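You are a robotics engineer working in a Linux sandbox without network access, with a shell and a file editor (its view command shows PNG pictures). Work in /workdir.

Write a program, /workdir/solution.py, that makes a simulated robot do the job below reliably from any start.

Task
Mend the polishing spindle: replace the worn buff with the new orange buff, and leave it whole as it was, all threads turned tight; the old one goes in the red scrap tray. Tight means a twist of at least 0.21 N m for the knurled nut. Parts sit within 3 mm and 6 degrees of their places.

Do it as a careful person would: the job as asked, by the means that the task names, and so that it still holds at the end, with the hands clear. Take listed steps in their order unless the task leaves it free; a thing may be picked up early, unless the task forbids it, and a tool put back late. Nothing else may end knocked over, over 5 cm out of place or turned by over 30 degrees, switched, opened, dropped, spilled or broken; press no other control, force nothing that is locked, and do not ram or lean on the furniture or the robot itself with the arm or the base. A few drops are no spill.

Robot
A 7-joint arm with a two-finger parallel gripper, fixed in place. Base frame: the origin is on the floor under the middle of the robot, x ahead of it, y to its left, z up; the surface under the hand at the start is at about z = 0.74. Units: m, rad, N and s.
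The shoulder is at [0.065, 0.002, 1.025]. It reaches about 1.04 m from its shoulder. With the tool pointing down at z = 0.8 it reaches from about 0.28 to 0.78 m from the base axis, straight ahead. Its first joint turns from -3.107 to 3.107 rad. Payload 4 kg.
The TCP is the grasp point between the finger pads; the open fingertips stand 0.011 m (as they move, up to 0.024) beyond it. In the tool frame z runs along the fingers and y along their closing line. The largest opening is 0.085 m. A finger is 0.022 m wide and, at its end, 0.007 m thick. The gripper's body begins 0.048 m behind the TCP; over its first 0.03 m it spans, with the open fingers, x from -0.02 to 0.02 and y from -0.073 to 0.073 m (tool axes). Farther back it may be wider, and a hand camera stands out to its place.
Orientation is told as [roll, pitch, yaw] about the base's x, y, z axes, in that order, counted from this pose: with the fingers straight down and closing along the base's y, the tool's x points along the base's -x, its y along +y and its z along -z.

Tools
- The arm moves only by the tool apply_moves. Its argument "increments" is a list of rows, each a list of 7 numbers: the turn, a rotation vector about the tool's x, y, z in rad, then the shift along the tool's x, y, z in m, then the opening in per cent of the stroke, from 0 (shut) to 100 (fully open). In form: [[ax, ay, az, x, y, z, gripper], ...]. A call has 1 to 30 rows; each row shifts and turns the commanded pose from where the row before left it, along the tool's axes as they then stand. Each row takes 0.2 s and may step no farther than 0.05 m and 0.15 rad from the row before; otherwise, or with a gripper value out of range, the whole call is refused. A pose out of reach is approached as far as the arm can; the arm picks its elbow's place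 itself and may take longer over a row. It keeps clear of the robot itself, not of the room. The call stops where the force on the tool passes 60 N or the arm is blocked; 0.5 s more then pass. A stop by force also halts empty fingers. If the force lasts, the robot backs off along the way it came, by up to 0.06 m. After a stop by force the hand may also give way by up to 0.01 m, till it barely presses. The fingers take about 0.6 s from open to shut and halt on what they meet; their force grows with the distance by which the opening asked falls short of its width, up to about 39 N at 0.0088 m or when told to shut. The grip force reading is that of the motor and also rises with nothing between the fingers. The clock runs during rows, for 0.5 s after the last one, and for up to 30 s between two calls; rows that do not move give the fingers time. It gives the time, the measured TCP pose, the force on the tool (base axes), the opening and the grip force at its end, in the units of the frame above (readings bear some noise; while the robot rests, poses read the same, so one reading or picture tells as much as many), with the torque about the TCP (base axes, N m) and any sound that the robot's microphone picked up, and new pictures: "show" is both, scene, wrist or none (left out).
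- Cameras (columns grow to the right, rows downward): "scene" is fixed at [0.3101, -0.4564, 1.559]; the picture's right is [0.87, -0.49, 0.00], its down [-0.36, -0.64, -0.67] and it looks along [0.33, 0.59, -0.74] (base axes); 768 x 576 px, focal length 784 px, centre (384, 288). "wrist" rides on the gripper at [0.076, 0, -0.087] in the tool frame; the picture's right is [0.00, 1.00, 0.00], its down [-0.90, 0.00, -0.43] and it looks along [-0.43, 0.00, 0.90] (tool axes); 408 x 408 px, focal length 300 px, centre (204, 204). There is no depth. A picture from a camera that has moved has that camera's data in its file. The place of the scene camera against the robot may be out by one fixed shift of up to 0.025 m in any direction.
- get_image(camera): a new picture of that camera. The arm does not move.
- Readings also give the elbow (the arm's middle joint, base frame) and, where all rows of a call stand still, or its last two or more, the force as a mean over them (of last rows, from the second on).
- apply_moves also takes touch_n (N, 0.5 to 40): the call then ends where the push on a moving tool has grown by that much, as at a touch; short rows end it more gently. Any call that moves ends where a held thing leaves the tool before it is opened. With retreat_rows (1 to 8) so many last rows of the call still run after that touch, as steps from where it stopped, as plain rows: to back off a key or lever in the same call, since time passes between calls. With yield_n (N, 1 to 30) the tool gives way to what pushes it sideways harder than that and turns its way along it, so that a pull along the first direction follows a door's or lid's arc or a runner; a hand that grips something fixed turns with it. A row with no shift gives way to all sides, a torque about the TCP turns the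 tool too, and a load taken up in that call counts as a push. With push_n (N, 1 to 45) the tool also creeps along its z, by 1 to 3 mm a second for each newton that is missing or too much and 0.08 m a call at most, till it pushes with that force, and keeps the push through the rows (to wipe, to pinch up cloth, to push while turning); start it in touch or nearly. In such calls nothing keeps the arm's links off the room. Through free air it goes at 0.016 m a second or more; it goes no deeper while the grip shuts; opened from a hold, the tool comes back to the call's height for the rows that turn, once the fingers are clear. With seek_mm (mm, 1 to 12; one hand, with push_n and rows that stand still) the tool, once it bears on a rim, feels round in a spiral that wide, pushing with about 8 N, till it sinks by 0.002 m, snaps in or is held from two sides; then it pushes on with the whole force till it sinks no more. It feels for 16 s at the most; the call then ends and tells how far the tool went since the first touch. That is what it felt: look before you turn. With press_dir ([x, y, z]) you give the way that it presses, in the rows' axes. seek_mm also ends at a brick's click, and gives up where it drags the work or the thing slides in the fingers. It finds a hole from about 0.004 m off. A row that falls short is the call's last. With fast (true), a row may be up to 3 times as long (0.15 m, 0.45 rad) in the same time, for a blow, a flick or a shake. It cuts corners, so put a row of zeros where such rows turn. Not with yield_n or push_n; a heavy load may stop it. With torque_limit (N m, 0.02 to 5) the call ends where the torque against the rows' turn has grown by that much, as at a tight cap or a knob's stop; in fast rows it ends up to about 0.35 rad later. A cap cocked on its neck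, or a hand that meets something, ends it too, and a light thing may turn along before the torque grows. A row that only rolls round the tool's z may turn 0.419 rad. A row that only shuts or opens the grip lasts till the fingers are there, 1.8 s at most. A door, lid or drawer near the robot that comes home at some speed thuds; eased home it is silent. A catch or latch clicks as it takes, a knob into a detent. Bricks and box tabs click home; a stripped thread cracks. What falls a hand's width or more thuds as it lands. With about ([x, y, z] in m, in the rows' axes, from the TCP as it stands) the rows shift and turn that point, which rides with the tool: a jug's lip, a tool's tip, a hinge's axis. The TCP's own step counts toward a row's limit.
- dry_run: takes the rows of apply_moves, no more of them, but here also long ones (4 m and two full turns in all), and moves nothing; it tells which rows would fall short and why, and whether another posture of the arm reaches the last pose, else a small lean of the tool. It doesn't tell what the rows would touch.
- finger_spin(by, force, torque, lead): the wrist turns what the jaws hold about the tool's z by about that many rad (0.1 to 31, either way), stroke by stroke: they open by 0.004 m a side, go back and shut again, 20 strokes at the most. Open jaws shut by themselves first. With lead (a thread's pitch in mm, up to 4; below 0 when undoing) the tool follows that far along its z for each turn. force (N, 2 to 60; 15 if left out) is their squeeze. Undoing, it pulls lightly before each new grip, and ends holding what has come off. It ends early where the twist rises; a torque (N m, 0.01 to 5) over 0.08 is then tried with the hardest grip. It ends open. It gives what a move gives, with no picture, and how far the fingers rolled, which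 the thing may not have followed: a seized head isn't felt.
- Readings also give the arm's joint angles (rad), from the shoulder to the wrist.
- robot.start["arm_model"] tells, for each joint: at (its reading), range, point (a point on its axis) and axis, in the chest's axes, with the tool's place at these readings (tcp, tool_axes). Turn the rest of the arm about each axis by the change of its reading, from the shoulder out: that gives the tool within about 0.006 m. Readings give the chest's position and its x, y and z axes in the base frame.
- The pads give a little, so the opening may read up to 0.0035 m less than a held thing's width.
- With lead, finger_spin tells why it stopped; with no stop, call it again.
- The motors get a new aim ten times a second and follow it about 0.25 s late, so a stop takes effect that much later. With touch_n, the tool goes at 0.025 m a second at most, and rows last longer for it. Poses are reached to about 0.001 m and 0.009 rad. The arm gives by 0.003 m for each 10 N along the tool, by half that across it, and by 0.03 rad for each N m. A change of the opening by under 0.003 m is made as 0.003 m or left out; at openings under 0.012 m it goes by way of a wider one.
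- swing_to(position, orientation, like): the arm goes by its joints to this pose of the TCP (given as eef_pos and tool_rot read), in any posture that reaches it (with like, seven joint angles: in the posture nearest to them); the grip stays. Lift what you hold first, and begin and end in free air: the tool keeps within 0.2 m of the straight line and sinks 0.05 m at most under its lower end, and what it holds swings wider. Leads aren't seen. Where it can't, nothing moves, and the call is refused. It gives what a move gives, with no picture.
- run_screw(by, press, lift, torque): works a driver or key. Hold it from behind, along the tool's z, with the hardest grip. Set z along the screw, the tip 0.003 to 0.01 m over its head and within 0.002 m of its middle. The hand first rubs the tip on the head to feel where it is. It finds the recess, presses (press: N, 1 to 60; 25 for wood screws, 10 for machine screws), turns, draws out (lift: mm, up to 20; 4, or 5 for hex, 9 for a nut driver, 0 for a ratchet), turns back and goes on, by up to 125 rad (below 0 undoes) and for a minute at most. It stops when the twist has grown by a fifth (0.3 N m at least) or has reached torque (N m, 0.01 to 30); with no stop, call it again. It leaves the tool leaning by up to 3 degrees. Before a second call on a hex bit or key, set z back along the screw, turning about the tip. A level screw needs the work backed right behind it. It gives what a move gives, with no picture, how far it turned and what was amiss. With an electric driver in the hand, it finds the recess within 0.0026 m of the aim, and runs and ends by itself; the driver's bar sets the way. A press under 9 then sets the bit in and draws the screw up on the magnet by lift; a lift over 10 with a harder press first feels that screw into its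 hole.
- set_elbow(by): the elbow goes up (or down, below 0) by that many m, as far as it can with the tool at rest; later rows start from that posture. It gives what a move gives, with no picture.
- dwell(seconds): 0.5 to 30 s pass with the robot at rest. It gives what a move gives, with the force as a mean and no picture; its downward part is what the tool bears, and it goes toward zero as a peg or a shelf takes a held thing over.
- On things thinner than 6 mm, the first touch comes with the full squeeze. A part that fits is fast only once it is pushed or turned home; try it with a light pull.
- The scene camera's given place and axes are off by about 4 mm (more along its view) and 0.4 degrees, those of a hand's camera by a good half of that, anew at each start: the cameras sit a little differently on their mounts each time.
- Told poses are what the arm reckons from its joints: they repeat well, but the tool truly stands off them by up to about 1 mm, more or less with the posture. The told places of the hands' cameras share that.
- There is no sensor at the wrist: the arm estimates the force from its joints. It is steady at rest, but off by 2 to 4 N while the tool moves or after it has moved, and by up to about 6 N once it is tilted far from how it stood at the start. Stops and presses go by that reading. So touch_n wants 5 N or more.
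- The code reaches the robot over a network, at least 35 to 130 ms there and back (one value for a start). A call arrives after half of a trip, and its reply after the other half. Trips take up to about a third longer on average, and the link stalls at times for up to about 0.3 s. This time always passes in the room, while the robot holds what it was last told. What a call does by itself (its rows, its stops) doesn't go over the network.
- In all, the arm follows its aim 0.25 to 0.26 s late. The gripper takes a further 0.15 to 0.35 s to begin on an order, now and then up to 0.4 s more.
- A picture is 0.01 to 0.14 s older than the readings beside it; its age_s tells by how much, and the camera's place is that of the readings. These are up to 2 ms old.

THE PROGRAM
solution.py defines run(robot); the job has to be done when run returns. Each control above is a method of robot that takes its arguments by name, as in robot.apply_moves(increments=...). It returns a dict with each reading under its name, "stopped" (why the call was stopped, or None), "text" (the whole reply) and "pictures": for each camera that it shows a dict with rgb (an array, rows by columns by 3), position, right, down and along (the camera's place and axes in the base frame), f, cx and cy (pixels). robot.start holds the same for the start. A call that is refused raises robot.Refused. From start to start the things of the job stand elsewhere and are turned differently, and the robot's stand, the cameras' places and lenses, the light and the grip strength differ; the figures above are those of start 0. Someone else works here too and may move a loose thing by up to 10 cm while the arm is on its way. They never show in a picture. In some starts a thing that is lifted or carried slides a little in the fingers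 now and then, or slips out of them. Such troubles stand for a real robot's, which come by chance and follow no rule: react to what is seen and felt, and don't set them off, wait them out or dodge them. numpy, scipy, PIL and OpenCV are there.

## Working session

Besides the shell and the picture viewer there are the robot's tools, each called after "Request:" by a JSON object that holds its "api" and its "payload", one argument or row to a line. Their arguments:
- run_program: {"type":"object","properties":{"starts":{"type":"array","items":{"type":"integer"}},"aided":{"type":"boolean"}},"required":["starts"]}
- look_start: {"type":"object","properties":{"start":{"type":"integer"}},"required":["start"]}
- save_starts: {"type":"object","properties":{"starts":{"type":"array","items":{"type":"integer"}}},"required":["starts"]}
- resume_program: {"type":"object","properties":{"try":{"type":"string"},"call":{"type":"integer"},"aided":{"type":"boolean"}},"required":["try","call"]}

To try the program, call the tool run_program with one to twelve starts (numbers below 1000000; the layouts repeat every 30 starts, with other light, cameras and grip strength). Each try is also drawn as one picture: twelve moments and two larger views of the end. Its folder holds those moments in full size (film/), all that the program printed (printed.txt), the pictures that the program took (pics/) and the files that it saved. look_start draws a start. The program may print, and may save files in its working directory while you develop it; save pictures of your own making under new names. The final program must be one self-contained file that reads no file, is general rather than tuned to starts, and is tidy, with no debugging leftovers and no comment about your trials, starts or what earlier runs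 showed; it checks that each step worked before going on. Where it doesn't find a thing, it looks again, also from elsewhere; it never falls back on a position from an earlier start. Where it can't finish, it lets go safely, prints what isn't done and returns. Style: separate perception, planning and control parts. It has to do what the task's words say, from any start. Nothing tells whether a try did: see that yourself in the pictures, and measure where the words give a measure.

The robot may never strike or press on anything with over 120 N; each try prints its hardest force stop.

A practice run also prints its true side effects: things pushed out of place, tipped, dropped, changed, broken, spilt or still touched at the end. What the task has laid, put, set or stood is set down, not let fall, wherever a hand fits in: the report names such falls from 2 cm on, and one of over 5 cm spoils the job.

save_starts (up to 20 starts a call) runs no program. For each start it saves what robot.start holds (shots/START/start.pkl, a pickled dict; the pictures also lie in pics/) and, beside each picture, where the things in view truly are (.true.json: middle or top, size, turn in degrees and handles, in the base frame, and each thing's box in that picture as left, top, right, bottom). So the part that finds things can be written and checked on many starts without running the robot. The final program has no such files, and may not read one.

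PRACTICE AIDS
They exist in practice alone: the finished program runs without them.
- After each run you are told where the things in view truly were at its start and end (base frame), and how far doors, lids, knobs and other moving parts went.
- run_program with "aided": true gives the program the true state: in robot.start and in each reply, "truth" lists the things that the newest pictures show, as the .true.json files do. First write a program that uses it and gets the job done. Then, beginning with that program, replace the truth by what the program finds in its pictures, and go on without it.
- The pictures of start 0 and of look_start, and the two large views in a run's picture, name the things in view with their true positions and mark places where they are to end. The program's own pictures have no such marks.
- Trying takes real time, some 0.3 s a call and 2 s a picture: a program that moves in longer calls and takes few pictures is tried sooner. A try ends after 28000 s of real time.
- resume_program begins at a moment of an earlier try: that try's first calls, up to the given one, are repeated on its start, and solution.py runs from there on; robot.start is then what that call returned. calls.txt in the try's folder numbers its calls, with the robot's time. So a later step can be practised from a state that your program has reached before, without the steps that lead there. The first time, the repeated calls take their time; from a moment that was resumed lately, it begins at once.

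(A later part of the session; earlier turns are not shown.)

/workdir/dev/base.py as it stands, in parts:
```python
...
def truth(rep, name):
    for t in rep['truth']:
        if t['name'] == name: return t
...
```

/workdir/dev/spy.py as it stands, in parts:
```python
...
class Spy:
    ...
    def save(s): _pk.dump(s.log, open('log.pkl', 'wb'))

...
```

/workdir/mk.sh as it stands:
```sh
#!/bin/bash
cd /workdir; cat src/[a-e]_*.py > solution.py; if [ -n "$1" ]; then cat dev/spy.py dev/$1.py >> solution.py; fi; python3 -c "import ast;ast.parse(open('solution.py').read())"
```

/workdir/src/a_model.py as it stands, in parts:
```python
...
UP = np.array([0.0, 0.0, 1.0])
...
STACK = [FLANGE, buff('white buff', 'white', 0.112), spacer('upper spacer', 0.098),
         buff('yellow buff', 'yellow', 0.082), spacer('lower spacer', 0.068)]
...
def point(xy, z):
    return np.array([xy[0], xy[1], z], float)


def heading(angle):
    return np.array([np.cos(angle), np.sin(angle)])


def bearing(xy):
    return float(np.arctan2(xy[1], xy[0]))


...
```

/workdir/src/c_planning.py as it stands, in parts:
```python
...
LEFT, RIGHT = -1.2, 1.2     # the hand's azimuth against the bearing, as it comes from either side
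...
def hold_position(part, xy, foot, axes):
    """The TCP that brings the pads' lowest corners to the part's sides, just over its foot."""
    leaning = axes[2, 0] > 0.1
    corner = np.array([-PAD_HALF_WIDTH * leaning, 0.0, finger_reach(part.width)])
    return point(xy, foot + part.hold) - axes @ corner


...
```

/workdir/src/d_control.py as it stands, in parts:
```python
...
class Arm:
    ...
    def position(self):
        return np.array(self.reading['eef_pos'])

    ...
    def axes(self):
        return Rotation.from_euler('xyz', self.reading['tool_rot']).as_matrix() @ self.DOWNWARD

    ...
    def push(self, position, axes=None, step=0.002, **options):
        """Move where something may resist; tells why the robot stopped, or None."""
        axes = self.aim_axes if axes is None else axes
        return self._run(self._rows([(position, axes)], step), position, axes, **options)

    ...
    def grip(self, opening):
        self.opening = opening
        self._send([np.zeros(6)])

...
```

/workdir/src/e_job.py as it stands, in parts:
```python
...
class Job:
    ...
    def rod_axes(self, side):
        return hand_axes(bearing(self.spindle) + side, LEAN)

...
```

```bash
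cd /workdir && cat src/e_job.py dev/spy.py dev/t1.py dev/t2.py
```

```text
# ------------------------------------------------------------------ the steps of the job

UPRIGHT = 0.0
SWING = 2.0     # the hand turns this far to either side of the bearing as it works the nut


class Job:
    def __init__(self, robot):
        self.arm = Arm(robot)
        self.eye = Eye(self.arm)
        self.bench = None
        self.spindle = self.tray = None
        self.axis = {}      # the rod's xy as the arm reckons it, for LEFT, UPRIGHT and RIGHT
        self.places = {}    # where each loose part was last known to lie

    def travel(self, goal, axes, step=0.04):
        for position, tool in route(self.arm.position, self.arm.aim_axes, goal, axes):
            self.arm.move(position, tool, step)

    def rod_axes(self, side):
        return hand_axes(bearing(self.spindle) + side, LEAN)

    # ---- finding things

    def survey(self, radius=0.5, height=1.16, lean=0.55):
        """Pictures of the whole bench from above."""
        views = []
        for angle in (0.4, 0.0, -0.4):
            self.travel(point(radius * heading(angle), height), hand_axes(angle, lean))
            views.append(self.eye.look())
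        return views

    def find_job(self):
        arm = self.arm
        if not any(arm.swing(point(radius * heading(angle), 1.2), hand_axes(angle, 0.3))
                   for radius, angle in ((0.48, 0.0), (0.42, 0.4), (0.42, -0.4))):
            raise Trouble('the arm finds no way to its working posture')
        arm.grip(STROKE)
        views = []
        for outlook in SURVEYS:
            views += self.survey(*outlook)
            self.spindle = find_rectangle(views, 'blue', PLATE_SIZE, PLATE_TOP)
            self.tray = find_rectangle(views, 'red', TRAY_SIZE, TRAY_RIM)
            buffs = [found for view in views for found in find_discs(view, NEW_BUFF)]
            if self.spindle is not None and self.tray is not None and buffs:
                self.places[NEW_BUFF] = max(buffs, key=lambda found: found[0])[1]
                self.bench = Bench(views, self.spindle)
                return
        raise Trouble('the spindle, the tray or the new buff is not to be seen')

    def sight_cap(self, reach):
        view = self.eye.look()
        xy, _, support = fit_circle(view, self.spindle, CAP.seat + CAP.rim, CAP.radius, reach)
        if support < 0.45:
            raise Trouble('the tip cap is not to be seen on the spindle')
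        return view, xy

    def find_axis(self):
        """Sight the cap from all round, for the camera's error and the rod's exact place."""
        z, forward = CAP.seat + CAP.rim, bearing(self.spindle)
        self.travel(point(self.spindle, CRUISE), self.rod_axes(RIGHT))
        view = self.eye.look()
        caps = [xy for _, xy in find_discs(view, CAP, CAP.seat, on_ground=False)]
        if caps:
            self.spindle = min(caps, key=lambda xy: np.linalg.norm(xy - self.spindle))
        sights = {RIGHT: [self.sight_cap(0.005)], UPRIGHT: [], LEFT: []}
        self.spindle = sights[RIGHT][0][1]
        for turn in (SWING, 0.0, -SWING):
            self.arm.move(point(self.spindle, CRUISE - 0.015), hand_axes(forward + turn, 0.0))
            sights[UPRIGHT].append(self.sight_cap(0.009))
        for back in (0.06, 0.0):
            xy = self.spindle - back * heading(forward + LEFT)
            self.arm.move(point(xy, CRUISE), self.rod_axes(LEFT))
            sights[LEFT].append(self.sight_cap(0.009))
        self.eye.shift, self.axis = camera_error(sights, z)
        self.spindle = self.bench.spindle = self.axis[UPRIGHT]

    def look_for(self, part, near, foot, axes):
        """The part's exact place, if it is within a hand's width of where the camera looks down."""
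        view = self.eye.look()
        for _, xy in sorted(find_discs(view, part, foot), key=lambda f: np.linalg.norm(f[1] - near)):
            if np.linalg.norm(xy - near) < 0.03:
                return measure_part(view, part, xy, foot)
        return None

    def search(self, part):
        """Places where the part may lie, the likeliest first."""
        if part in self.places:
            yield self.places.pop(part)
        for outlook in SURVEYS:
            self.arm.grip(STROKE)
            views = self.survey(*outlook)
            self.bench = Bench(views, self.spindle)
            tried = []
            for _, xy in sorted((found for view in views for found in find_discs(view, part)),
                                key=lambda found: -found[0]):
                if all(np.linalg.norm(xy - other) > 0.02 for other in tried + list(self.places.values())):
                    tried.append(xy)
                    yield xy

    # ---- taking and laying down

    def close_on(self, part):
        self.arm.grip(part.shut)
        if not self.arm.holds or abs(self.arm.gap - part.width + 0.003 * part.soft) > 0.003:
            self.arm.grip(part.open)
            raise Slipped()

    def take_from_bench(self, part):
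        """Find the part and lift it; tells from which side the hand holds it."""
        arm = self.arm
        for xy in self.search(part):
            foot = TABLE
            side = self.bench.approach(part, xy, foot)
            axes = hand_axes(bearing(xy) + side, LEAN)
            arm.opening = part.open
            self.travel(hold_position(part, xy, foot + 0.06, axes), axes)
            xy = self.look_for(part, xy, foot, axes)
            if xy is None:
                continue
            arm.settle(hold_position(part, xy, foot + 0.025, axes), axes, 0.001)
            xy = measure_part(self.eye.look(), part, xy, foot)
            if xy is None:
                continue
            position = hold_position(part, xy, foot, axes)
            if arm.lower(position) > 0.003:
                continue
            arm.settle(position, axes, 0.001)
            self.close_on(part)
            arm.move(position + 0.03 * UP, step=0.015)
            return LEFT if side < 0 else RIGHT
        raise Trouble(f'the {part.name} is not to be found')

    def take_from_rod(self, part):
        arm, axes = self.arm, self.rod_axes(LEFT)
        position = hold_position(part, self.axis[LEFT], part.seat, axes)
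        clear = hold_position(part, self.axis[LEFT], ROD_TOP + 0.008, axes)
        arm.opening = part.open
        self.travel(point(position, CRUISE), axes)
        arm.move(position + 0.012 * UP, step=0.02)
        arm.settle(position, axes)
        self.close_on(part)
        arm.move(clear + 0.005 * UP * (part is CAP), step=0.002 if part is CAP else 0.01)
        if not arm.holds:
            raise Slipped()

    def set_down(self, part, xy, floor, lean):
        arm, axes = self.arm, hand_axes(bearing(xy) + LEFT, lean)
        position = hold_position(part, xy, floor, axes)
        self.travel(position + 0.03 * UP, axes, CARRY_STEP)
        if not arm.holds:
            raise Slipped()
        arm.lower(position - 0.001 * UP)
        arm.grip(part.open)
        arm.move(position + 0.04 * UP)

    def park(self, part, lean=LEAN):
        xy = self.bench.free_spot(part, lean)
        self.set_down(part, xy, TABLE, lean)
        self.places[part] = xy
        self.bench.mark(xy, part.radius, False)

    # ---- putting parts on the rod

    def place_in_hand(self, part):
        """Where the held part is now, seen from above."""
        arm = self.arm
        corner = arm.position - hold_position(part, (0, 0), 0.0, arm.axes)
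        across = arm.axes[:2, 1]
        squeeze = np.eye(2) - part.soft * (1 - arm.gap / part.width) * np.outer(across, across)
        xy = measure_part(self.eye.look(), part, corner[:2], corner[2], 0.005, squeeze)
        if xy is None or not arm.holds:
            raise Slipped()
        return xy

    def put_on_rod(self, part, side, rest):
        """Thread the held part on the rod and carry it down until its foot is at rest."""
        arm, axes = self.arm, self.rod_axes(side)
        nominal = hold_position(part, self.axis[side], ROD_TOP, axes)
        self.travel(nominal + 0.008 * UP, axes, CARRY_STEP)
        for miss in ((0, 0), (0, 0), (1, 0), (-1, 0), (0, 1), (0, -1), (0, 0)):
            offset = self.axis[side] + 0.001 * np.array(miss) - self.place_in_hand(part)
            over = point(arm.position[:2] + offset, nominal[2])
            arm.settle(over + 0.003 * UP, axes, 0.0004)
            depth = min(ROD_TOP - rest, 0.010)
            if arm.lower(over - depth * UP) < depth - 0.003:
                return arm.lower(over + (rest - ROD_TOP - 0.001) * UP, touch=9)
            arm.move(over + 0.008 * UP)
        raise Trouble(f'the {part.name} does not go on the rod')

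    def let_go_on_rod(self, part):
        self.arm.grip(part.open)
        self.arm.move(point(self.arm.position, CRUISE), step=0.02)

    # ---- the nut

    def grip_nut(self, foot, turn):
        arm, axes = self.arm, hand_axes(bearing(self.spindle) + turn, 0.0)
        arm.settle(hold_position(NUT, self.axis[UPRIGHT], foot - 0.001, axes), axes)
        self.close_on(NUT)

    def unscrew_nut(self):
        arm, foot = self.arm, NUT.seat
        arm.opening = NUT.open
        self.travel(point(self.spindle, CRUISE), hand_axes(bearing(self.spindle) - SWING, 0.0))
        for stroke in range(16):
            self.grip_nut(foot, -SWING)
            start = arm.position
            arm.push(arm.aim + (0.0045 if stroke else 0.001) * UP)
            arm.roll(2 * SWING)
            if arm.position[2] - start[2] > 0.0032:
                return
            arm.grip(NUT.open)
            arm.roll(-2 * SWING, step=0.4)
            foot = min(foot + PITCH * SWING / np.pi, NUT.seat + THREAD)
        raise Trouble('the nut does not come off')


SURVEYS = ((0.5, 1.16, 0.55), (0.6, 1.08, 0.6), (0.42, 1.1, 0.3))
CARRY_STEP = 0.025


# ================================================================== DEV HARNESS
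import pickle as _pk
_tr = open('trace.txt', 'w', buffering=1)
def tr(*a): print(*a, file=_tr)
np.set_printoptions(suppress=True, linewidth=200, precision=4)
class Spy:
    def __init__(s, robot, verbose=True):
        s.r = robot; s.start = robot.start; s.Refused = robot.Refused; s.log = []; s.verbose = verbose; s.truth = {}; s.n = 0
        s.note(robot.start)
    def note(s, rep):
        for t in rep.get('truth') or []: s.truth[t['name']] = t
    def __getattr__(s, name):
        f = getattr(s.r, name)
        def call(**kw):
            s.n += 1
            try: rep = f(**kw)
            except s.Refused as e:
                tr('#%d' % s.n, name, 'REFUSED', e); raise
            s.note(rep); s.log.append((s.n, name, kw, rep))
            if s.verbose and 'eef_pos' in rep:
                extra = [l[:110] for l in rep['text'].split('\n') if l and not l.startswith(('t:', 'eef', 'tool_rot', 'contact', 'torque', 'finger_', 'joint', 'elbow', 'chest', 'mean force', 'picture', 'truth'))]
                o = {k: v for k, v in kw.items() if k not in ('increments', 'show', 'position', 'orientation', 'like')}
                tr('#%d t%.0f %s n%d %s p%s F%s Tz%.2f g%.1f/%.1f q%s %s' % (s.n, rep['t'], name[:5], len(kw.get('increments', [])), o or '', rep['eef_pos'], rep['contact_force'], rep['torque'][2], rep['finger_gap'] * 1e3, rep['finger_force'], np.round(rep['joint angles'], 1).tolist(), ' | '.join(extra)))
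            return rep
        return call
    def save(s): _pk.dump(s.log, open('log.pkl', 'wb'))

def _wrap(cls, names):
    for n in names:
        def mk(f, n):
            def g(self, *a, **k):
                tr('>>', n, *[getattr(x, 'name', x if np.ndim(x) < 2 else '') for x in a])
                r = f(self, *a, **k)
                if r is not None: tr('<<', n, r)
                return r
            return g
        if hasattr(cls, n): setattr(cls, n, mk(getattr(cls, n), n))
_wrap(Job, [n for n in vars(Job) if not n.startswith('_') and n not in ('travel', 'rod_axes', 'search', 'survey', 'sight_cap', 'close_on', 'grip_nut')])
_fc = fit_circle
def fit_circle(view, guess, z, radius, *a):
    r = _fc(view, guess, z, radius, *a); tr('   fit r%.1f z%.3f' % (radius * 1e3, z), 'at', r[0], 'moved', ((r[0] - guess) * 1e3).round(1), 'r%.2f s%.2f' % (r[1] * 1e3, r[2])); return r
def run(robot):
    spy = Spy(robot); j = Job(spy)
    try:
        j.find_job(); j.find_axis(); tr(j.eye.shift, j.axis)
        j.take_from_rod(CAP); j.park(CAP)
        j.unscrew_nut(); j.arm.move(point(j.arm.position, CRUISE), step=0.005); j.arm.roll(-SWING + LEFT); j.park(NUT, 0.0)
        for p in STACK: j.take_from_rod(p); j.park(p)
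        j.take_from_rod(WORN_BUFF); j.set_down(WORN_BUFF, j.tray, TRAY_FLOOR, LEAN)
        for p in [NEW_BUFF] + STACK[::-1]:
            side = j.take_from_bench(p); j.put_on_rod(p, side, p.seat); j.let_go_on_rod(p)
        side = j.take_from_bench(NUT); j.put_on_rod(NUT, side, NUT.seat + THREAD); j.let_go_on_rod(NUT)
    finally:
        spy.save(); _pk.dump((j.eye.shift, j.eye.mat_tint, j.axis, j.places, j.tray), open('state.pkl', 'wb')) if False else None
        tr(j.eye.shift.tolist(), j.eye.mat_tint, j.axis, {k.name: v for k, v in j.places.items()})
def run(robot):
    spy = Spy(robot); j = Job(spy); arm = j.arm
    j.eye.shift = np.array([-0.0002, 0.0001, -0.0049]); j.eye.mat_tint = np.array([-0.142, -0.2455])
    j.axis = {1.2: np.array([0.5954, 0.0593]), 0.0: np.array([0.5957, 0.06]), -1.2: np.array([0.5955, 0.0605])}; j.spindle = j.axis[0.0]
    part = STACK[1]; axes = j.rod_axes(LEFT); arm.opening = part.open
    P = hold_position(part, j.axis[LEFT], part.seat, axes)
    def st():
        t = spy.truth['white buff']; return '[%.0f b%.0f t%d f%.1f Fz%.0f%s]' % ((arm.position[2] - P[2]) * 1e3, (t['centre'][2] - 0.86) * 1e3, t['tilt'], arm.reading['finger_force'], arm.reading['contact_force'][2], ' LEFT' if arm.reading['stopped'] else '')
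    for w, step, off in ((0.0485, 0.01, (0, 0)), (0.0485, 0.003, (0, 0)), (0.0485, 0.003, (1.5, 0)), (0.0485, 0.003, (0, 1.5)), (0.0495, 0.01, (0, 0)), (0.0495, 0.003, (1.5, 0)), (0.0495, 0.003, (0, 1.5)), (0.0478, 0.003, (0, 0)), (0.047, 0.003, (0, 0)), (0.044, 0.003, (0, 0)), (0.040, 0.003, (0, 0))):
        arm.grip(part.open); arm.settle(P, axes); arm.grip(w); out = [st()]
        d = (off[0] * heading(bearing(j.spindle) + LEFT) + off[1] * axes[:2, 1]) * 1e-3
        for h in (0.012, 0.024, 0.036):
            s = arm.push(P + point(d, h), step=step, touch_n=None) if False else arm.push(P + point(d, h), step=step, show='wrist' if h > 0.03 else 'none')
            out.append(st())
            if s or arm.reading['contact_force'][2] < -15: break
        arm.push(P, step=0.004); out.append(st())
        print(w, step, off, 'gap', arm.gap, *out)
    spy.save()
```

```bash
cd /workdir && cat runs/016_start0/printed.txt | head -30; echo; sed -n 1,200p runs/015_start0/trace.txt | cut -c1-230 | tail -32; ls runs/013_start0 runs/010_start0 runs/009_start0
```

```text
0.0485 0.01 (0, 0) gap 0.0493 [0 b0 t1 f1.5 Fz3] [4 b2 t1 f0.9 Fz-0 LEFT] [1 b0 t0 f1.1 Fz4]
0.0485 0.003 (0, 0) gap 0.0487 [0 b0 t1 f1.6 Fz3] [5 b3 t1 f1.3 Fz-1 LEFT] [1 b0 t0 f1.9 Fz4]
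0.0485 0.003 (1.5, 0) gap 0.0493 [1 b0 t0 f1.2 Fz1] [1 b0 t0 f0.8 Fz-0 LEFT] [0 b0 t0 f1.5 Fz2]
0.0485 0.003 (0, 1.5) gap 0.0493 [0 b0 t0 f4.3 Fz3] [12 b12 t0 f3.3 Fz-5] [25 b24 t0 f3.8 Fz-5] [37 b36 t0 f4.0 Fz-1] [13 b0 t0 f0.0 Fz-0 LEFT]
0.0495 0.01 (0, 0) gap 0.0505 [0 b0 t0 f1.3 Fz2] [11 b1 t3 f0.6 Fz0] [25 b0 t0 f0.0 Fz1] [36 b0 t0 f0.1 Fz1] [8 b0 t7 f3.7 Fz16]
0.0495 0.003 (1.5, 0) gap 0.0505 [1 b0 t0 f1.2 Fz2] [12 b1 t3 f1.3 Fz-2] [24 b0 t0 f0.2 Fz-2] [36 b0 t0 f0.0 Fz-0] [8 b0 t7 f3.3 Fz17]
0.0495 0.003 (0, 1.5) gap 0.0505 [0 b0 t0 f1.3 Fz1 LEFT] [12 b9 t2 f0.4 Fz0] [24 b0 t0 f0.0 Fz-0] [36 b0 t0 f0.0 Fz0] [7 b0 t8 f3.9 Fz16]
0.0478 0.003 (0, 0) gap 0.0481 [0 b0 t0 f1.5 Fz3] [0 b0 t0 f1.7 Fz0 LEFT] [0 b0 t0 f1.6 Fz3]
0.047 0.003 (0, 0) gap 0.0476 [0 b0 t0 f1.5 Fz3] [7 b7 t0 f0.5 Fz-1 LEFT] [1 b1 t0 f1.2 Fz3]
0.044 0.003 (0, 0) gap 0.0444 [-0 b0 t0 f3.5 Fz2] [9 b4 t1 f3.4 Fz-11] [24 b0 t0 f0.1 Fz1 LEFT] [20 b0 t0 f0.1 Fz0 LEFT]
0.04 0.003 (0, 0) gap 0.0435 [-0 b0 t0 f14.2 Fz1] [2 b0 t0 f13.1 Fz-28] [2 b1 t1 f14.4 Fz-4]

#100 t192 apply n11  p[0.5952, 0.0602, 0.9645] F[1.5, -0.5, 0.5] Tz-0.05 g29.6/38.3 q[0.6, 0.7, 0.9, 1.3, -0.5, 1.4, -0.8] 
>> park knurled nut 0.0
>> set_down knurled nut [0.43 0.15] 0.74 0.0
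#101 t194 apply n8  p[0.4298, 0.15, 0.9646] F[1.8, 0.3, -0.8] Tz0.00 g29.6/38.6 q[1.0, 0.4, 0.9, 1.8, -0.3, 1.1, -0.9] 
#102 t197 apply n7  p[0.4309, 0.151, 0.7967] F[0.7, -1.6, -1.1] Tz0.05 g29.6/38.7 q[0.8, 0.7, 0.7, 2.0, -0.7, 0.7, -0.6] 
#103 t199 apply n8 {'touch_n': 7} p[0.4299, 0.1508, 0.7655] F[1.4, 0.0, 3.8] Tz0.06 g29.6/39.2 q[0.8, 0.7, 0.6, 2.0, -0.7, 0.6, -0.6] 
#104 t200 apply n1  p[0.4299, 0.1504, 0.7642] F[1.1, -0.6, 0.8] Tz0.13 g45.5/0.1 q[0.8, 0.7, 0.6, 2.0, -0.7, 0.6, -0.6] 
#105 t201 apply n2  p[0.4294, 0.1505, 0.8054] F[0.7, -1.1, 0.7] Tz0.02 g45.5/0.1 q[0.8, 0.6, 0.7, 2.0, -0.6, 0.7, -0.6] 
>> take_from_rod steel flange
#106 t203 apply n4  p[0.429, 0.1502, 0.9646] F[1.4, 0.0, -1.7] Tz0.03 g37.7/0.2 q[1.0, 0.4, 0.9, 1.8, -0.3, 1.1, -0.9] 
#107 t204 apply n6  p[0.5927, 0.0675, 0.964] F[2.2, -0.2, 0.6] Tz-0.15 g37.7/0.0 q[1.1, 0.8, 1.1, 1.6, -0.1, 0.9, -1.3] 
#108 t206 apply n3  p[0.5918, 0.0664, 0.9109] F[2.3, 0.3, -1.1] Tz-0.21 g37.7/0.0 q[1.1, 0.9, 1.1, 1.6, -0.1, 0.8, -1.3] 
#109 t206 apply n1  p[0.5934, 0.067, 0.8997] F[1.7, 0.8, 2.5] Tz-0.07 g37.7/0.0 q[1.1, 0.9, 1.1, 1.6, -0.1, 0.8, -1.3] 
#110 t207 apply n1  p[0.5919, 0.0667, 0.9001] F[2.5, -0.4, 0.6] Tz-0.03 g37.7/0.0 q[1.1, 0.9, 1.1, 1.6, -0.1, 0.8, -1.3] 
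#111 t208 apply n1  p[0.5917, 0.0665, 0.9] F[0.5, 0.2, 1.8] Tz-0.12 g22.0/38.7 q[1.1, 0.9, 1.1, 1.6, -0.1, 0.8, -1.3] 
#112 t211 apply n5  p[0.5916, 0.0661, 0.9401] F[2.4, -1.0, 0.1] Tz-0.07 g22.0/38.3 q[1.1, 0.9, 1.1, 1.6, -0.1, 0.9, -1.3] 
>> park steel flange
>> set_down steel flange [0.502 0.254] 0.74 0.7
#113 t211 apply n1  p[0.5912, 0.0661, 0.9635] F[1.5, -0.6, -0.4] Tz-0.02 g22.0/38.2 q[1.1, 0.8, 1.1, 1.6, -0.1, 0.9, -1.3] 
#114 t214 apply n9  p[0.496, 0.2589, 0.9636] F[1.5, 1.4, -1.1] Tz-0.09 g22.0/39.0 q[1.6, 0.8, 1.1, 1.6, -0.0, 0.9, -1.4] 
#115 t216 apply n7  p[0.4968, 0.2589, 0.8015] F[-0.5, 0.0, -0.3] Tz0.22 g22.0/38.8 q[1.5, 1.1, 1.0, 1.7, -0.2, 0.6, -1.5] 
#116 t219 apply n8 {'touch_n': 7} p[0.4973, 0.2584, 0.7722] F[0.9, -0.9, 4.2] Tz0.00 g22.0/39.1 q[1.5, 1.1, 0.9, 1.7, -0.2, 0.6, -1.5] 
#117 t220 apply n1  p[0.4973, 0.2586, 0.7723] F[0.5, -0.5, 0.7] Tz0.10 g37.7/0.0 q[1.5, 1.1, 0.9, 1.7, -0.2, 0.6, -1.5] 
#118 t221 apply n2  p[0.497, 0.2579, 0.8115] F[0.1, 0.0, -0.6] Tz-0.06 g37.7/0.0 q[1.5, 1.0, 1.0, 1.7, -0.2, 0.7, -1.5] 
>> take_from_rod white buff
#119 t223 apply n4  p[0.4971, 0.2576, 0.9629] F[1.6, 1.6, 1.4] Tz-0.14 g67.6/0.1 q[1.6, 0.8, 1.1, 1.6, -0.0, 0.9, -1.4] 
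#120 t225 apply n6  p[0.5939, 0.0643, 0.9638] F[1.5, -1.7, -0.4] Tz0.03 g67.6/0.0 q[1.1, 0.8, 1.1, 1.6, -0.1, 0.9, -1.3] 
#121 t227 apply n4  p[0.5938, 0.0645, 0.8882] F[1.0, -1.5, 0.1] Tz0.13 g67.6/0.1 q[1.1, 0.9, 1.1, 1.6, -0.1, 0.8, -1.3] 
#122 t228 apply n1  p[0.5932, 0.0642, 0.8766] F[1.2, -0.6, 2.9] Tz0.06 g67.6/0.0 q[1.1, 1.0, 1.0, 1.6, -0.1, 0.8, -1.4] 
#123 t229 apply n1  p[0.5926, 0.064, 0.877] F[-0.1, -2.1, 1.9] Tz-0.02 g49.3/2.0 q[1.1, 1.0, 1.0, 1.6, -0.1, 0.8, -1.4] 
#124 t230 apply n6  p[0.5934, 0.0657, 0.9112] F[3.2, -1.3, -0.4] Tz-0.19 g48.7/0.1 q[1.1, 0.9, 1.1, 1.6, -0.1, 0.8, -1.3] stopped in row 4: the held thing left the tool; the commanded pose is now the measured one
[-0.00019282932922020467, 7.871598167102922e-05, -0.004901140885153498] [-0.142  -0.2455] {1.2: array([0.5954, 0.0593]), 0.0: array([0.5957, 0.06  ]), -1.2: array([0.5955, 0.0605])} {'new buff': array([ 0.592, -0.146]), 'tip cap':
runs/009_start0:
calls.txt
film
film.png
log.pkl
pics
printed.txt
solution.py

runs/010_start0:
calls.txt
film
film.png
log.pkl
pics
printed.txt
solution.py

runs/013_start0:
calls.txt
film
film.png
log.pkl
pics
printed.txt
solution.py
```

```bash
cd /workdir && cat runs/009_start0/printed.txt | cut -c1-260 | tail -70
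```

```text
##  go [0.5932 0.0645 0.8768] err [ 0.3 -0.6 -0.5] [0.002 0.001 0.   ] | t: 326.4 | p: [0.5935, 0.0639, 0.8763] | r: [0.0, 0.698, 1.942] | F: [0.7, 0.7, -0.2] | gap: 0.0684 | force: 0.1
## grip 70.58823529411764 | t: 327.5 | p: [0.5935, 0.0639, 0.8763] | r: [0.0, 0.698, 1.942] | F: [0.5, 0.7, -0.3] | gap: 0.0603 | force: 0.0
## grip 59.999999999999986 | t: 328.5 | p: [0.5935, 0.0639, 0.8763] | r: [0.0, 0.698, 1.942] | F: [0.5, 0.2, -0.4] | gap: 0.0516 | force: 0.0
##  go [0.5932 0.0645 0.8808] err [-0.2 -0.9 -0.5] [0.002 0.001 0.   ] | t: 329.7 | p: [0.593, 0.0636, 0.8803] | r: [0.0, 0.698, 1.942] | F: [1.1, -1.8, 0.3] | gap: 0.0516 | force: 0.0
##  go [0.5932 0.0645 0.8888] err [-0.2 -0.5 -0.9] [0.002 0.001 0.   ] | t: 331.2 | p: [0.593, 0.064, 0.8879] | r: [0.0, 0.698, 1.942] | F: [1.3, -1.2, -1.5] | gap: 0.0516 | force: 0.0
##  go [0.5932 0.0645 0.8768] err [-0.   0.3 -0.8] [0.002 0.001 0.   ] | t: 333.2 | p: [0.5932, 0.0648, 0.876] | r: [0.0, 0.698, 1.942] | F: [1.8, 0.0, 0.7] | gap: 0.0516 | force: 0.0
## grip 70.58823529411764 | t: 334.3 | p: [0.5932, 0.0648, 0.8759] | r: [0.0, 0.698, 1.942] | F: [1.8, 0.0, 0.7] | gap: 0.0603 | force: 0.0
## grip 58.82352941176471 | t: 335.5 | p: [0.5931, 0.0648, 0.8762] | r: [0.0, 0.698, 1.942] | F: [1.0, -0.2, 1.2] | gap: 0.0508 | force: 0.7
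##  go [0.5932 0.0645 0.8808] err [ 0.1 -0.6 -0.3] [0.002 0.001 0.   ] | t: 336.7 | p: [0.5933, 0.0639, 0.8805] | r: [0.0, 0.698, 1.942] | F: [1.0, -1.0, -0.5] | gap: 0.0508 | force: 1.0
##  go [0.5932 0.0645 0.8888] err [ 0.1 -0.6 -0.6] [ 0.002  0.001 -0.001] | t: 338.2 | p: [0.5933, 0.0639, 0.8882] | r: [0.0, 0.698, 1.941] | F: [1.8, 0.7, 0.4] | gap: 0.0508 | force: 0.6
##  go [0.5932 0.0645 0.8768] err [ 0.1 -0.5 -0.5] [0.002 0.001 0.   ] | t: 340.2 | p: [0.5933, 0.064, 0.8763] | r: [0.0, 0.698, 1.942] | F: [1.6, -1.3, 1.5] | gap: 0.0508 | force: 0.8
## grip 70.58823529411764 | t: 341.3 | p: [0.5933, 0.064, 0.8763] | r: [0.0, 0.698, 1.942] | F: [1.7, -1.1, 0.9] | gap: 0.0597 | force: 0.2
## grip 57.647058823529406 | t: 342.5 | p: [0.5931, 0.0641, 0.8766] | r: [0.0, 0.698, 1.941] | F: [0.7, -1.3, 1.4] | gap: 0.0493 | force: 1.4
##  go [0.5932 0.0645 0.8808] err [-0.3 -0.4 -0.8] [0.002 0.001 0.   ] | t: 343.7 | p: [0.5929, 0.0641, 0.88] | r: [0.0, 0.698, 1.942] | F: [1.4, 0.8, -0.8] | gap: 0.0493 | force: 1.2
##  go [0.5932 0.0645 0.8888] err [-0.4 -0.4 -1. ] [ 0.002  0.001 -0.001] | t: 345.2 | p: [0.5928, 0.0641, 0.8878] | r: [0.0, 0.698, 1.941] | F: [1.8, -0.4, 1.2] | gap: 0.0493 | force: 1.4
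##  go [0.5932 0.0645 0.8768] err [-0.2 -0.1 -0.2] [ 0.002  0.001 -0.001] | t: 347.2 | p: [0.593, 0.0644, 0.8766] | r: [0.0, 0.698, 1.941] | F: [-1.2, -1.0, 2.8] | gap: 0.0493 | force: 1.4
## grip 70.58823529411764 | t: 348.3 | p: [0.593, 0.0643, 0.8754] | r: [0.0, 0.698, 1.942] | F: [1.5, -0.3, 1.2] | gap: 0.06 | force: 0.2
## grip 56.470588235294116 | t: 349.5 | p: [0.5929, 0.0643, 0.8769] | r: [0.002, 0.698, 1.942] | F: [1.5, -0.1, 2.4] | gap: 0.0487 | force: 1.7
##  go [0.5932 0.0645 0.8808] err [-0.2 -0.5 -0.9] [ 0.001  0.002 -0.001] | t: 350.7 | p: [0.593, 0.064, 0.8799] | r: [0.002, 0.698, 1.942] | F: [2.4, 0.1, 0.2] | gap: 0.0487 | force: 1.5
##  go [0.5932 0.0645 0.8888] err [-0.3 -0.6 -0.6] [ 0.002  0.001 -0.001] | t: 352.2 | p: [0.5929, 0.0639, 0.8882] | r: [0.0, 0.698, 1.941] | F: [1.5, -0.8, 0.6] | gap: 0.0487 | force: 1.7
##  go [0.5932 0.0645 0.8768] err [-0.2 -0.5 -0.3] [-0.    -0.    -0.001] | t: 354.2 | p: [0.593, 0.064, 0.8765] | r: [0.0, 0.7, 1.941] | F: [1.0, -0.8, 3.8] | gap: 0.0487 | force: 1.8
## grip 70.58823529411764 | t: 355.3 | p: [0.5929, 0.064, 0.8753] | r: [0.002, 0.7, 1.943] | F: [2.0, 0.1, 2.0] | gap: 0.0609 | force: 0.0
## grip 54.11764705882353 | t: 356.5 | p: [0.5928, 0.0642, 0.8771] | r: [0.0, 0.7, 1.941] | F: [0.8, -1.5, 1.2] | gap: 0.0467 | force: 3.5
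##  go [0.5932 0.0645 0.8808] err [-0.3 -0.2 -3. ] [ 0.003  0.004 -0.   ] | t: 357.7 | p: [0.5929, 0.0643, 0.8778] | r: [0.004, 0.696, 1.944] | F: [-0.8, -0.5, -5.3] | gap: 0.0464 | force: 2.8
##  go [0.5932 0.0645 0.8888] err [-0.4 -0.4 -8. ] [ 0.002  0.001 -0.001] | t: 358.8 | p: [0.5928, 0.0641, 0.8808] | r: [0.0, 0.698, 1.941] | F: [0.5, -1.7, -1.0] | gap: 0.0467 | force: 2.4 | stopped in row 1: the held thing left the tool; the commande
##  go [0.5932 0.0645 0.8768] err [-0.5 -0.5  0.5] [-0.    -0.    -0.001] | t: 359.9 | p: [0.5927, 0.064, 0.8773] | r: [0.0, 0.7, 1.941] | F: [0.0, -0.9, 3.4] | gap: 0.0467 | force: 3.6
```

```bash
cd /workdir && cat runs/010_start0/printed.txt | cut -c1-250 | tail -60 | cut -c1-220| grep -v "^$" | awk 'NR<=40'; echo ....; cat runs/013_start0/printed.txt | cut -c1-200 | tail -24
```

```text
===== white
##  go [0.5932 0.0646 0.877 ] err [ 0.4 -0.7 -0.7] [0.002 0.001 0.   ] | t: 326.4 | p: [0.5936, 0.0639, 0.8763] | r: [0.0, 0.698, 1.942] | F: [0.8, 1.2, 0.0] | gap: 0.0684 | force: 0.1
## grip 57.05882352941176 | t: 327.6 | p: [0.5933, 0.064, 0.8764] | r: [0.002, 0.698, 1.942] | F: [0.4, 1.7, 0.2] | gap: 0.0493 | force: 1.8
##  go [0.5932 0.0646 0.945 ] err [-0.3 -0.4 -0.4] [ 0.003  0.001 -0.001] | t: 330.9 | p: [0.5929, 0.0642, 0.9446] | r: [0.0, 0.697, 1.941] | F: [2.1, -1.1, -1.8] | gap: 0.0493 | force: 2.3
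[('new or', [0.593, -0.147, 0.748], 0), ('yellow', [0.595, 0.06, 0.83], 0), ('black ', [0.595, 0.06, 0.845], 0), ('white ', [0.595, 0.06, 0.928], 0), ('steel ', [0.426, 0.28, 0.746], 0), ('knurle', [0.446, 0.13, 0.746], 
##  go [0.5332 0.3646 0.945 ] err [-1.2 -0.1 -1.7] [-0.002  0.001 -0.001] | t: 333.1 | p: [0.532, 0.3645, 0.9433] | r: [0.002, 0.702, 1.942] | F: [3.6, -1.7, -0.9] | gap: 0.0493 | force: 2.1
##  go [0.5332 0.3646 0.773 ] err [-0.5 -0.2 -1.3] [-0.     0.001 -0.   ] | t: 334.8 | p: [0.5327, 0.3644, 0.7717] | r: [0.001, 0.7, 1.942] | F: [-0.2, -0.7, 0.5] | gap: 0.0493 | force: 2.2
##  go [0.5332 0.3646 0.764 ] err [-0.5 -0.3  0.1] [-0.    -0.    -0.001] | t: 336.3 | p: [0.5327, 0.3643, 0.7641] | r: [0.0, 0.7, 1.941] | F: [-0.1, -1.0, 3.1] | gap: 0.0493 | force: 3.0
## grip 78.82352941176471 | t: 337.5 | p: [0.5329, 0.3643, 0.763] | r: [0.0, 0.7, 1.941] | F: [3.2, -0.1, 1.8] | gap: 0.0673 | force: 0.0
##  go [0.5332 0.3646 0.815 ] err [-0.5 -0.2 -1.7] [0.001 0.002 0.   ] | t: 338.4 | p: [0.5327, 0.3644, 0.8133] | r: [0.002, 0.698, 1.943] | F: [3.0, 0.0, -0.7] | gap: 0.0673 | force: 0.1
[('new or', [0.593, -0.147, 0.748], 0), ('yellow', [0.595, 0.06, 0.83], 0), ('white ', [0.535, 0.361, 0.748], 0), ('steel ', [0.426, 0.28, 0.746], 0), ('knurle', [0.446, 0.13, 0.746], 0), ('red ti', [0.446, 0.211, 0.749]
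##  go [0.5332 0.3646 0.945 ] err [-0.7  0.6 -1.7] [-0.    -0.    -0.001] | t: 340.6 | p: [0.5325, 0.3652, 0.9433] | r: [0.0, 0.7, 1.941] | F: [1.0, 0.1, -0.7] | gap: 0.0673 | force: 0.2
===== spacer
##  go [0.5925 0.0664 0.9472] err [-1.2  0.  -2. ] [ 0.003  0.003 -0.001] | t: 342.7 | p: [0.5913, 0.0664, 0.9452] | r: [0.002, 0.696, 1.942] | F: [2.6, -0.1, 0.0] | gap: 0.0441 | force: 0.1
##  go [0.5925 0.0664 0.8652] err [-0.3  0.9 -0.8] [ 0.001  0.002 -0.003] | t: 347.3 | p: [0.5922, 0.0673, 0.8644] | r: [0.002, 0.698, 1.94] | F: [1.4, -1.4, -0.2] | gap: 0.0441 | force: 0.1
## grip 0 | t: 348.5 | p: [0.5921, 0.0672, 0.8645] | r: [0.002, 0.698, 1.94] | F: [0.9, -1.4, -0.1] | gap: 0.0252 | force: 38.8
##  go [0.5925 0.0664 0.9472] err [-0.2  0.2 -0.2] [ 0.002  0.001 -0.002] | t: 352.3 | p: [0.5923, 0.0666, 0.947] | r: [0.0, 0.698, 1.94] | F: [-0.1, -1.8, 1.5] | gap: 0.0252 | force: 38.5
[('new or', [0.593, -0.147, 0.748], 0), ('yellow', [0.595, 0.06, 0.83], 0), ('black ', [0.595, 0.06, 0.928], 0), ('white ', [0.535, 0.361, 0.748], 0), ('steel ', [0.426, 0.28, 0.746], 0), ('knurle', [0.446, 0.13, 0.746],
##  go [0.4225 0.3664 0.9472] err [-0.7  1.  -2.1] [-0.002 -0.001 -0.001] | t: 354.7 | p: [0.4218, 0.3674, 0.9451] | r: [0.0, 0.702, 1.941] | F: [3.4, -0.1, -1.6] | gap: 0.0252 | force: 39.1
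##  go [0.4225 0.3664 0.7752] err [-0.5  0.8 -2. ] [ 0.001 -0.001  0.001] | t: 356.3 | p: [0.422, 0.3672, 0.7732] | r: [-0.002, 0.7, 1.941] | F: [1.5, 0.0, 0.0] | gap: 0.0252 | force: 38.5
##  go [0.4225 0.3664 0.7662] err [-0.3  0.6  0.3] [-0.001  0.001 -0.002] | t: 357.9 | p: [0.4222, 0.367, 0.7665] | r: [0.002, 0.701, 1.941] | F: [2.2, -0.9, 4.0] | gap: 0.0252 | force: 39.1
## grip 51.764705882352935 | t: 359.6 | p: [0.4222, 0.367, 0.7665] | r: [0.002, 0.7, 1.941] | F: [2.9, -0.4, 0.0] | gap: 0.0444 | force: 0.0
##  go [0.4225 0.3664 0.8172] err [-0.7  0.3 -1.9] [-0.    -0.    -0.001] | t: 360.7 | p: [0.4218, 0.3667, 0.8153] | r: [0.0, 0.7, 1.941] | F: [2.6, -0.8, -0.4] | gap: 0.0444 | force: 0.0
[('new or', [0.593, -0.147, 0.748], 0), ('yellow', [0.595, 0.06, 0.83], 0), ('black ', [0.426, 0.361, 0.747], 0), ('white ', [0.535, 0.361, 0.748], 0), ('steel ', [0.426, 0.28, 0.746], 0), ('knurle', [0.446, 0.13, 0.746]
##  go [0.4225 0.3664 0.9472] err [-0.4  1.1 -2.5] [-0.002 -0.001 -0.001] | t: 362.9 | p: [0.4221, 0.3675, 0.9447] | r: [0.0, 0.702, 1.941] | F: [3.1, -0.4, 0.4] | gap: 0.0444 | force: 0.0
===== yellow
##  go [0.5932 0.0646 0.945 ] err [-1.1  1.3 -2. ] [ 0.003  0.004 -0.001] | t: 365.2 | p: [0.5921, 0.0659, 0.943] | r: [0.003, 0.696, 1.943] | F: [1.0, -0.8, 1.6] | gap: 0.0673 | force: 0.1
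##  go [0.5932 0.0646 0.847 ] err [-0.6  1.2 -1.7] [-0.001  0.001 -0.001] | t: 369.9 | p: [0.5926, 0.0658, 0.8453] | r: [0.002, 0.7, 1.942] | F: [0.7, -1.2, 1.5] | gap: 0.0673 | force: 0.0
## grip 57.05882352941176 | t: 371.2 | p: [0.5923, 0.0657, 0.8456] | r: [0.002, 0.7, 1.942] | F: [-0.2, -0.9, 2.0] | gap: 0.0487 | force: 1.9
##  go [0.5932 0.0646 0.945 ] err [-0.9  1.4 -1.1] [ 0.002  0.001 -0.001] | t: 375.7 | p: [0.5923, 0.066, 0.9439] | r: [0.0, 0.698, 1.941] | F: [1.7, -0.1, -0.1] | gap: 0.0487 | force: 2.0
[('new or', [0.593, -0.147, 0.748], 0), ('black ', [0.595, 0.06, 0.815], 0), ('yellow', [0.595, 0.06, 0.928], 1), ('black ', [0.426, 0.361, 0.747], 0), ('white ', [0.535, 0.361, 0.748], 0), ('steel ', [0.426, 0.28, 0.746
##  go [0.5332 0.2246 0.945 ] err [-1.2  1.  -1.8] [-0.002  0.001  0.   ] | t: 377.4 | p: [0.532, 0.2256, 0.9432] | r: [0.002, 0.702, 1.943] | F: [1.6, -0.6, 0.4] | gap: 0.0487 | force: 1.7
##  go [0.5332 0.2246 0.773 ] err [-0.8  0.7 -0.9] [-0.001  0.001 -0.002] | t: 379.7 | p: [0.5324, 0.2253, 0.7721] | r: [0.002, 0.7, 1.941] | F: [2.8, -1.7, -0.8] | gap: 0.0487 | force: 2.0
##  go [0.5332 0.2246 0.764 ] err [-0.5  0.9 -0.3] [-0.    -0.    -0.001] | t: 381.3 | p: [0.5327, 0.2255, 0.7637] | r: [0.0, 0.7, 1.941] | F: [1.8, -1.5, 2.2] | gap: 0.0487 | force: 1.9
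## grip 78.82352941176471 | t: 382.4 | p: [0.5327, 0.2256, 0.7626] | r: [0.0, 0.7, 1.941] | F: [1.2, 0.1, 0.8] | gap: 0.0667 | force: 0.2
##  go [0.5332 0.2246 0.815 ] err [-0.9  0.6 -2.3] [-0.002 -0.001 -0.001] | t: 384.1 | p: [0.5323, 0.2252, 0.8127] | r: [0.0, 0.702, 1.941] | F: [0.8, -1.1, 0.7] | gap: 0.0667 | force: 0.1
[('new or', [0.593, -0.147, 0.748], 0), ('yellow', [0.536, 0.22, 0.748], 0), ('black ', [0.426, 0.361, 0.747], 0), ('white ', [0.535, 0.361, 0.748], 0), ('steel ', [0.426, 0.28, 0.746], 0), ('knurle', [0.446, 0.13, 0.746
##  go [0.5332 0.2246 0.945 ] err [-1.3  1.6 -1.8] [-0.    -0.    -0.001] | t: 385.7 | p: [0.5319, 0.2262, 0.9432] | r: [0.0, 0.7, 1.941] | F: [2.4, 0.1, 0.8] | gap: 0.0667 | force: 0.1
===== spacer
##  go [0.5925 0.0664 0.9472] err [-1.2  1.2 -1.6] [ 0.002  0.001 -0.001] | t: 387.2 | p: [0.5913, 0.0676, 0.9456] | r: [0.0, 0.698, 1.941] | F: [3.1, 0.9, 0.1] | gap: 0.0435 | force: 0.0
....
##  go [0.5932 0.0646 0.96  ] err [ 0.  -0.3 -0.8] [ 0.002  0.001 -0.003] | t: 514.5 | p: [0.5932, 0.0643, 0.9592] | r: [0.0, 0.698, 1.939] | F: [1.3, 0.6, 0.2] | gap: 0.0444 | force: 0.1
## grip 57.647058823529406 | t: 515.6 | p: [0.5933, 0.064, 0.9594] | r: [0.0, 0.7, 1.937] | F: [2.1, 0.5, -0.2] | gap: 0.0496 | force: 0.0
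##  go [0.5932 0.0646 0.933 ] err [ 0.4 -0.6 -0.2] [-0.002 -0.001 -0.005] | t: 516.4 | p: [0.5936, 0.064, 0.9328] | r: [0.0, 0.702, 1.937] | F: [1.1, -0.7, 0.0] | gap: 0.0496 | force: 0.1
##  go [0.5932 0.0646 0.933 ] err [ 0.4 -0.8 -0.5] [ 0.     0.    -0.005] | t: 517.1 | p: [0.5936, 0.0638, 0.9325] | r: [0.0, 0.7, 1.937] | F: [1.2, -0.2, 0.3] | gap: 0.0496 | force: 0.1
##  go [0.5932 0.0646 0.933 ] err [-0.6 -0.2 -0.5] [ 0.     0.    -0.005] | t: 517.9 | p: [0.5926, 0.0644, 0.9325] | r: [0.0, 0.7, 1.937] | F: [1.8, -0.1, 1.2] | gap: 0.0496 | force: 0.1
##  go [0.5932 0.0646 0.933 ] err [ 0.1  0.6 -0.3] [ 0.     0.    -0.005] | t: 518.7 | p: [0.5933, 0.0652, 0.9327] | r: [0.0, 0.7, 1.937] | F: [2.4, -0.4, 2.1] | gap: 0.0496 | force: 0.0
[('new or', [0.595, 0.06, 0.8], 0), ('black ', [0.595, 0.06, 0.815], 0)]
##  go [0.5932 0.0646 0.917 ] err [-0.3 -0.  -0.3] [-0.    -0.    -0.003] | t: 521.0 | p: [0.5929, 0.0646, 0.9167] | r: [0.0, 0.7, 1.939] | F: [2.2, -0.1, 1.1] | gap: 0.0496 | force: 0.0
##  go [0.5932 0.0646 0.847 ] err [ 0.1 -0.4 -0.6] [ 0.     0.    -0.005] | t: 525.2 | p: [0.5933, 0.0642, 0.8464] | r: [0.0, 0.7, 1.937] | F: [1.6, -0.4, 1.2] | gap: 0.0496 | force: 0.0
## grip 78.82352941176471 | t: 526.4 | p: [0.5933, 0.0642, 0.8465] | r: [0.0, 0.7, 1.937] | F: [1.4, -0.3, 1.2] | gap: 0.0676 | force: 0.1
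[('new or', [0.595, 0.06, 0.8], 0), ('black ', [0.595, 0.06, 0.815], 0)]
##  go [0.5932 0.0646 0.96  ] err [-0.1 -0.9 -0.4] [ 0.002 -0.001 -0.003] | t: 527.7 | p: [0.5931, 0.0637, 0.9596] | r: [-0.002, 0.698, 1.937] | F: [0.5, -1.4, 0.7] | gap: 0.0676 | force: 0.2
===== spacer
##  go [0.4235 0.3674 0.96  ] err [ 0.5 -0.6 -0.3] [-0.002 -0.003 -0.003] | t: 530.0 | p: [0.424, 0.3668, 0.9597] | r: [-0.002, 0.703, 1.937] | F: [2.4, -1.2, -0.2] | gap: 0.0444 | force: 0.0
##  go [0.4235 0.3674 0.8072] err [ 0.3 -0.9 -0.9] [-0.003 -0.001 -0.006] | t: 531.4 | p: [0.4238, 0.3665, 0.8063] | r: [0.0, 0.703, 1.936] | F: [1.0, 0.1, 1.9] | gap: 0.0444 | force: 0.0
##  go [0.4235 0.3674 0.7672] err [-0.   0.3  0.6] [-0.    -0.002 -0.004] | t: 532.2 | p: [0.4235, 0.3677, 0.7678] | r: [-0.002, 0.701, 1.936] | F: [1.3, 0.2, 0.0] | gap: 0.0444 | force: 0.1
## grip 0 | t: 533.3 | p: [0.4231, 0.3675, 0.7674] | r: [0.0, 0.701, 1.937] | F: [2.9, -0.9, 0.3] | gap: 0.0252 | force: 39.0
##  go [0.4235 0.3674 0.96  ] err [-0.  -0.5  1.2] [-0.    -0.    -0.003] | t: 534.9 | p: [0.4235, 0.3669, 0.9612] | r: [0.0, 0.7, 1.939] | F: [3.7, -0.3, -0.7] | gap: 0.0252 | force: 39.0
##  go [0.5925 0.0664 0.96  ] err [-0.5  1.  -0.9] [ 0.001  0.002 -0.002] | t: 538.0 | p: [0.592, 0.0674, 0.9591] | r: [0.002, 0.698, 1.941] | F: [2.9, 0.3, -0.4] | gap: 0.0252 | force: 38.9
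##  go [0.5925 0.0664 0.9352] err [ 0.5  0.3 -0.3] [ 0.003  0.002 -0.001] | t: 539.5 | p: [0.593, 0.0667, 0.9349] | r: [0.001, 0.696, 1.941] | F: [2.2, -1.1, 0.0] | gap: 0.0252 | force: 39.0
##  go [0.5925 0.0664 0.9352] err [ 0.4  0.3 -0.6] [ 0.001  0.002 -0.002] | t: 540.3 | p: [0.5929, 0.0667, 0.9346] | r: [0.002, 0.698, 1.941] | F: [2.0, -1.2, 0.1] | gap: 0.0252 | force: 39.2
##  go [0.5925 0.0664 0.9352] err [ 0.4  0.3 -0.6] [ 0.001  0.002 -0.002] | t: 541.0 | p: [0.5929, 0.0667, 0.9346] | r: [0.002, 0.698, 1.941] | F: [2.0, -1.2, 0.1] | gap: 0.0252 | force: 38.9
[('new or', [0.595, 0.06, 0.8], 0), ('black ', [0.595, 0.06, 0.815], 0), ('black ', [0.596, 0.06, 0.914], 0)]
##  go [0.5925 0.0664 0.9192] err [ 0.2  0.2 10. ] [ 0.003  0.004 -0.003] | t: 542.9 | p: [0.5927, 0.0666, 0.9292] | r: [0.003, 0.696, 1.941] | F: [3.2, -1.7, 1.7] | gap: 0.0252 | force: 38.6 | stoppe
```

```bash
cd /workdir && ls runs/016_start0/pics runs/015_start0/pics | head -50; cat shots/0/*.true.json 2>/dev/null | python3 -c "
import sys,json
s=sys.stdin.read()
print(s[:100])
"; ls shots/0 shots/0/pics 2>/dev/null
```

```text
runs/015_start0/pics:
000_scene.json
000_scene.png
000_wrist.json
000_wrist.png
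005_wrist.json
005_wrist.png
007_wrist.json
007_wrist.png
010_wrist.json
010_wrist.png
012_wrist.json
012_wrist.png
013_wrist.json
013_wrist.png
016_wrist.json
016_wrist.png
018_wrist.json
018_wrist.png
021_wrist.json
021_wrist.png
023_wrist.json
023_wrist.png
025_wrist.json
025_wrist.png

runs/016_start0/pics:
176_wrist.json
176_wrist.png
184_wrist.json
184_wrist.png
192_wrist.json
192_wrist.png
201_wrist.json
201_wrist.png

shots/0:
pics
start.pkl

shots/0/pics:
000_scene.json
000_scene.png
000_scene.true.json
000_wrist.json
000_wrist.png
000_wrist.true.json
```

```bash
cd /workdir && cat > dev/t3.py <<'EOF'
def run(robot):
    spy = Spy(robot); j = Job(spy); arm = j.arm
    j.axis = {1.2: np.array([0.5954, 0.0593]), 0.0: np.array([0.5957, 0.06]), -1.2: np.array([0.5955, 0.0605])}; j.spindle = j.axis[0.0]
    part = STACK[1]; axes = j.rod_axes(LEFT); arm.opening = part.open
    P = hold_position(part, j.axis[LEFT], part.seat, axes) - 0.004 * UP
    c = axes[:, 1]; a = point(heading(bearing(j.spindle) + LEFT), 0)
    def e(): d = arm.position - P; return '%.1f,%.1f' % (d @ c * 1e3, d @ a * 1e3)
    def st():
        t = spy.truth['white buff']; return '[z%.0f b%.0f t%d f%.1f c%s%s]' % ((arm.position[2] - P[2]) * 1e3, (t['centre'][2] - 0.86) * 1e3, t['tilt'], arm.reading['finger_force'], e(), ' LEFT' if arm.reading['stopped'] else '')
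    for w, off in [(0.0485, o) for o in (-1.5, -1, -0.5, 0, 0.5, 1, 1.5)] + [(0.047, o) for o in (-1, -0.5, 0, 0.5, 1)]:
        arm.grip(part.open); G = P + off * 1e-3 * c; A = G.copy(); out = []
        for k in range(3):
            arm.push(A - 0.008 * UP, axes, step=0.02); arm.push(A, axes, step=0.004); out.append(e())
            err = arm.position - G
            if abs(err @ c) < 0.0002 and abs(err @ a) < 0.0006: break
            if k < 2: A = A - err
        arm.grip(w); out.append(st())
        for h in (0.01, 0.03):
            s = arm.push(A + h * UP, axes, step=0.004, show='wrist' if h > 0.02 else 'none')
            out.append(st())
            if s or arm.reading['contact_force'][2] < -15: break
        if spy.truth['white buff']['centre'][2] - 0.86 > 0.008: arm.push(A + 0.004 * UP, axes, step=0.004)
        print(w, off, *out)
    spy.save()
EOF
./mk.sh t3
```

```text
(no output)
```

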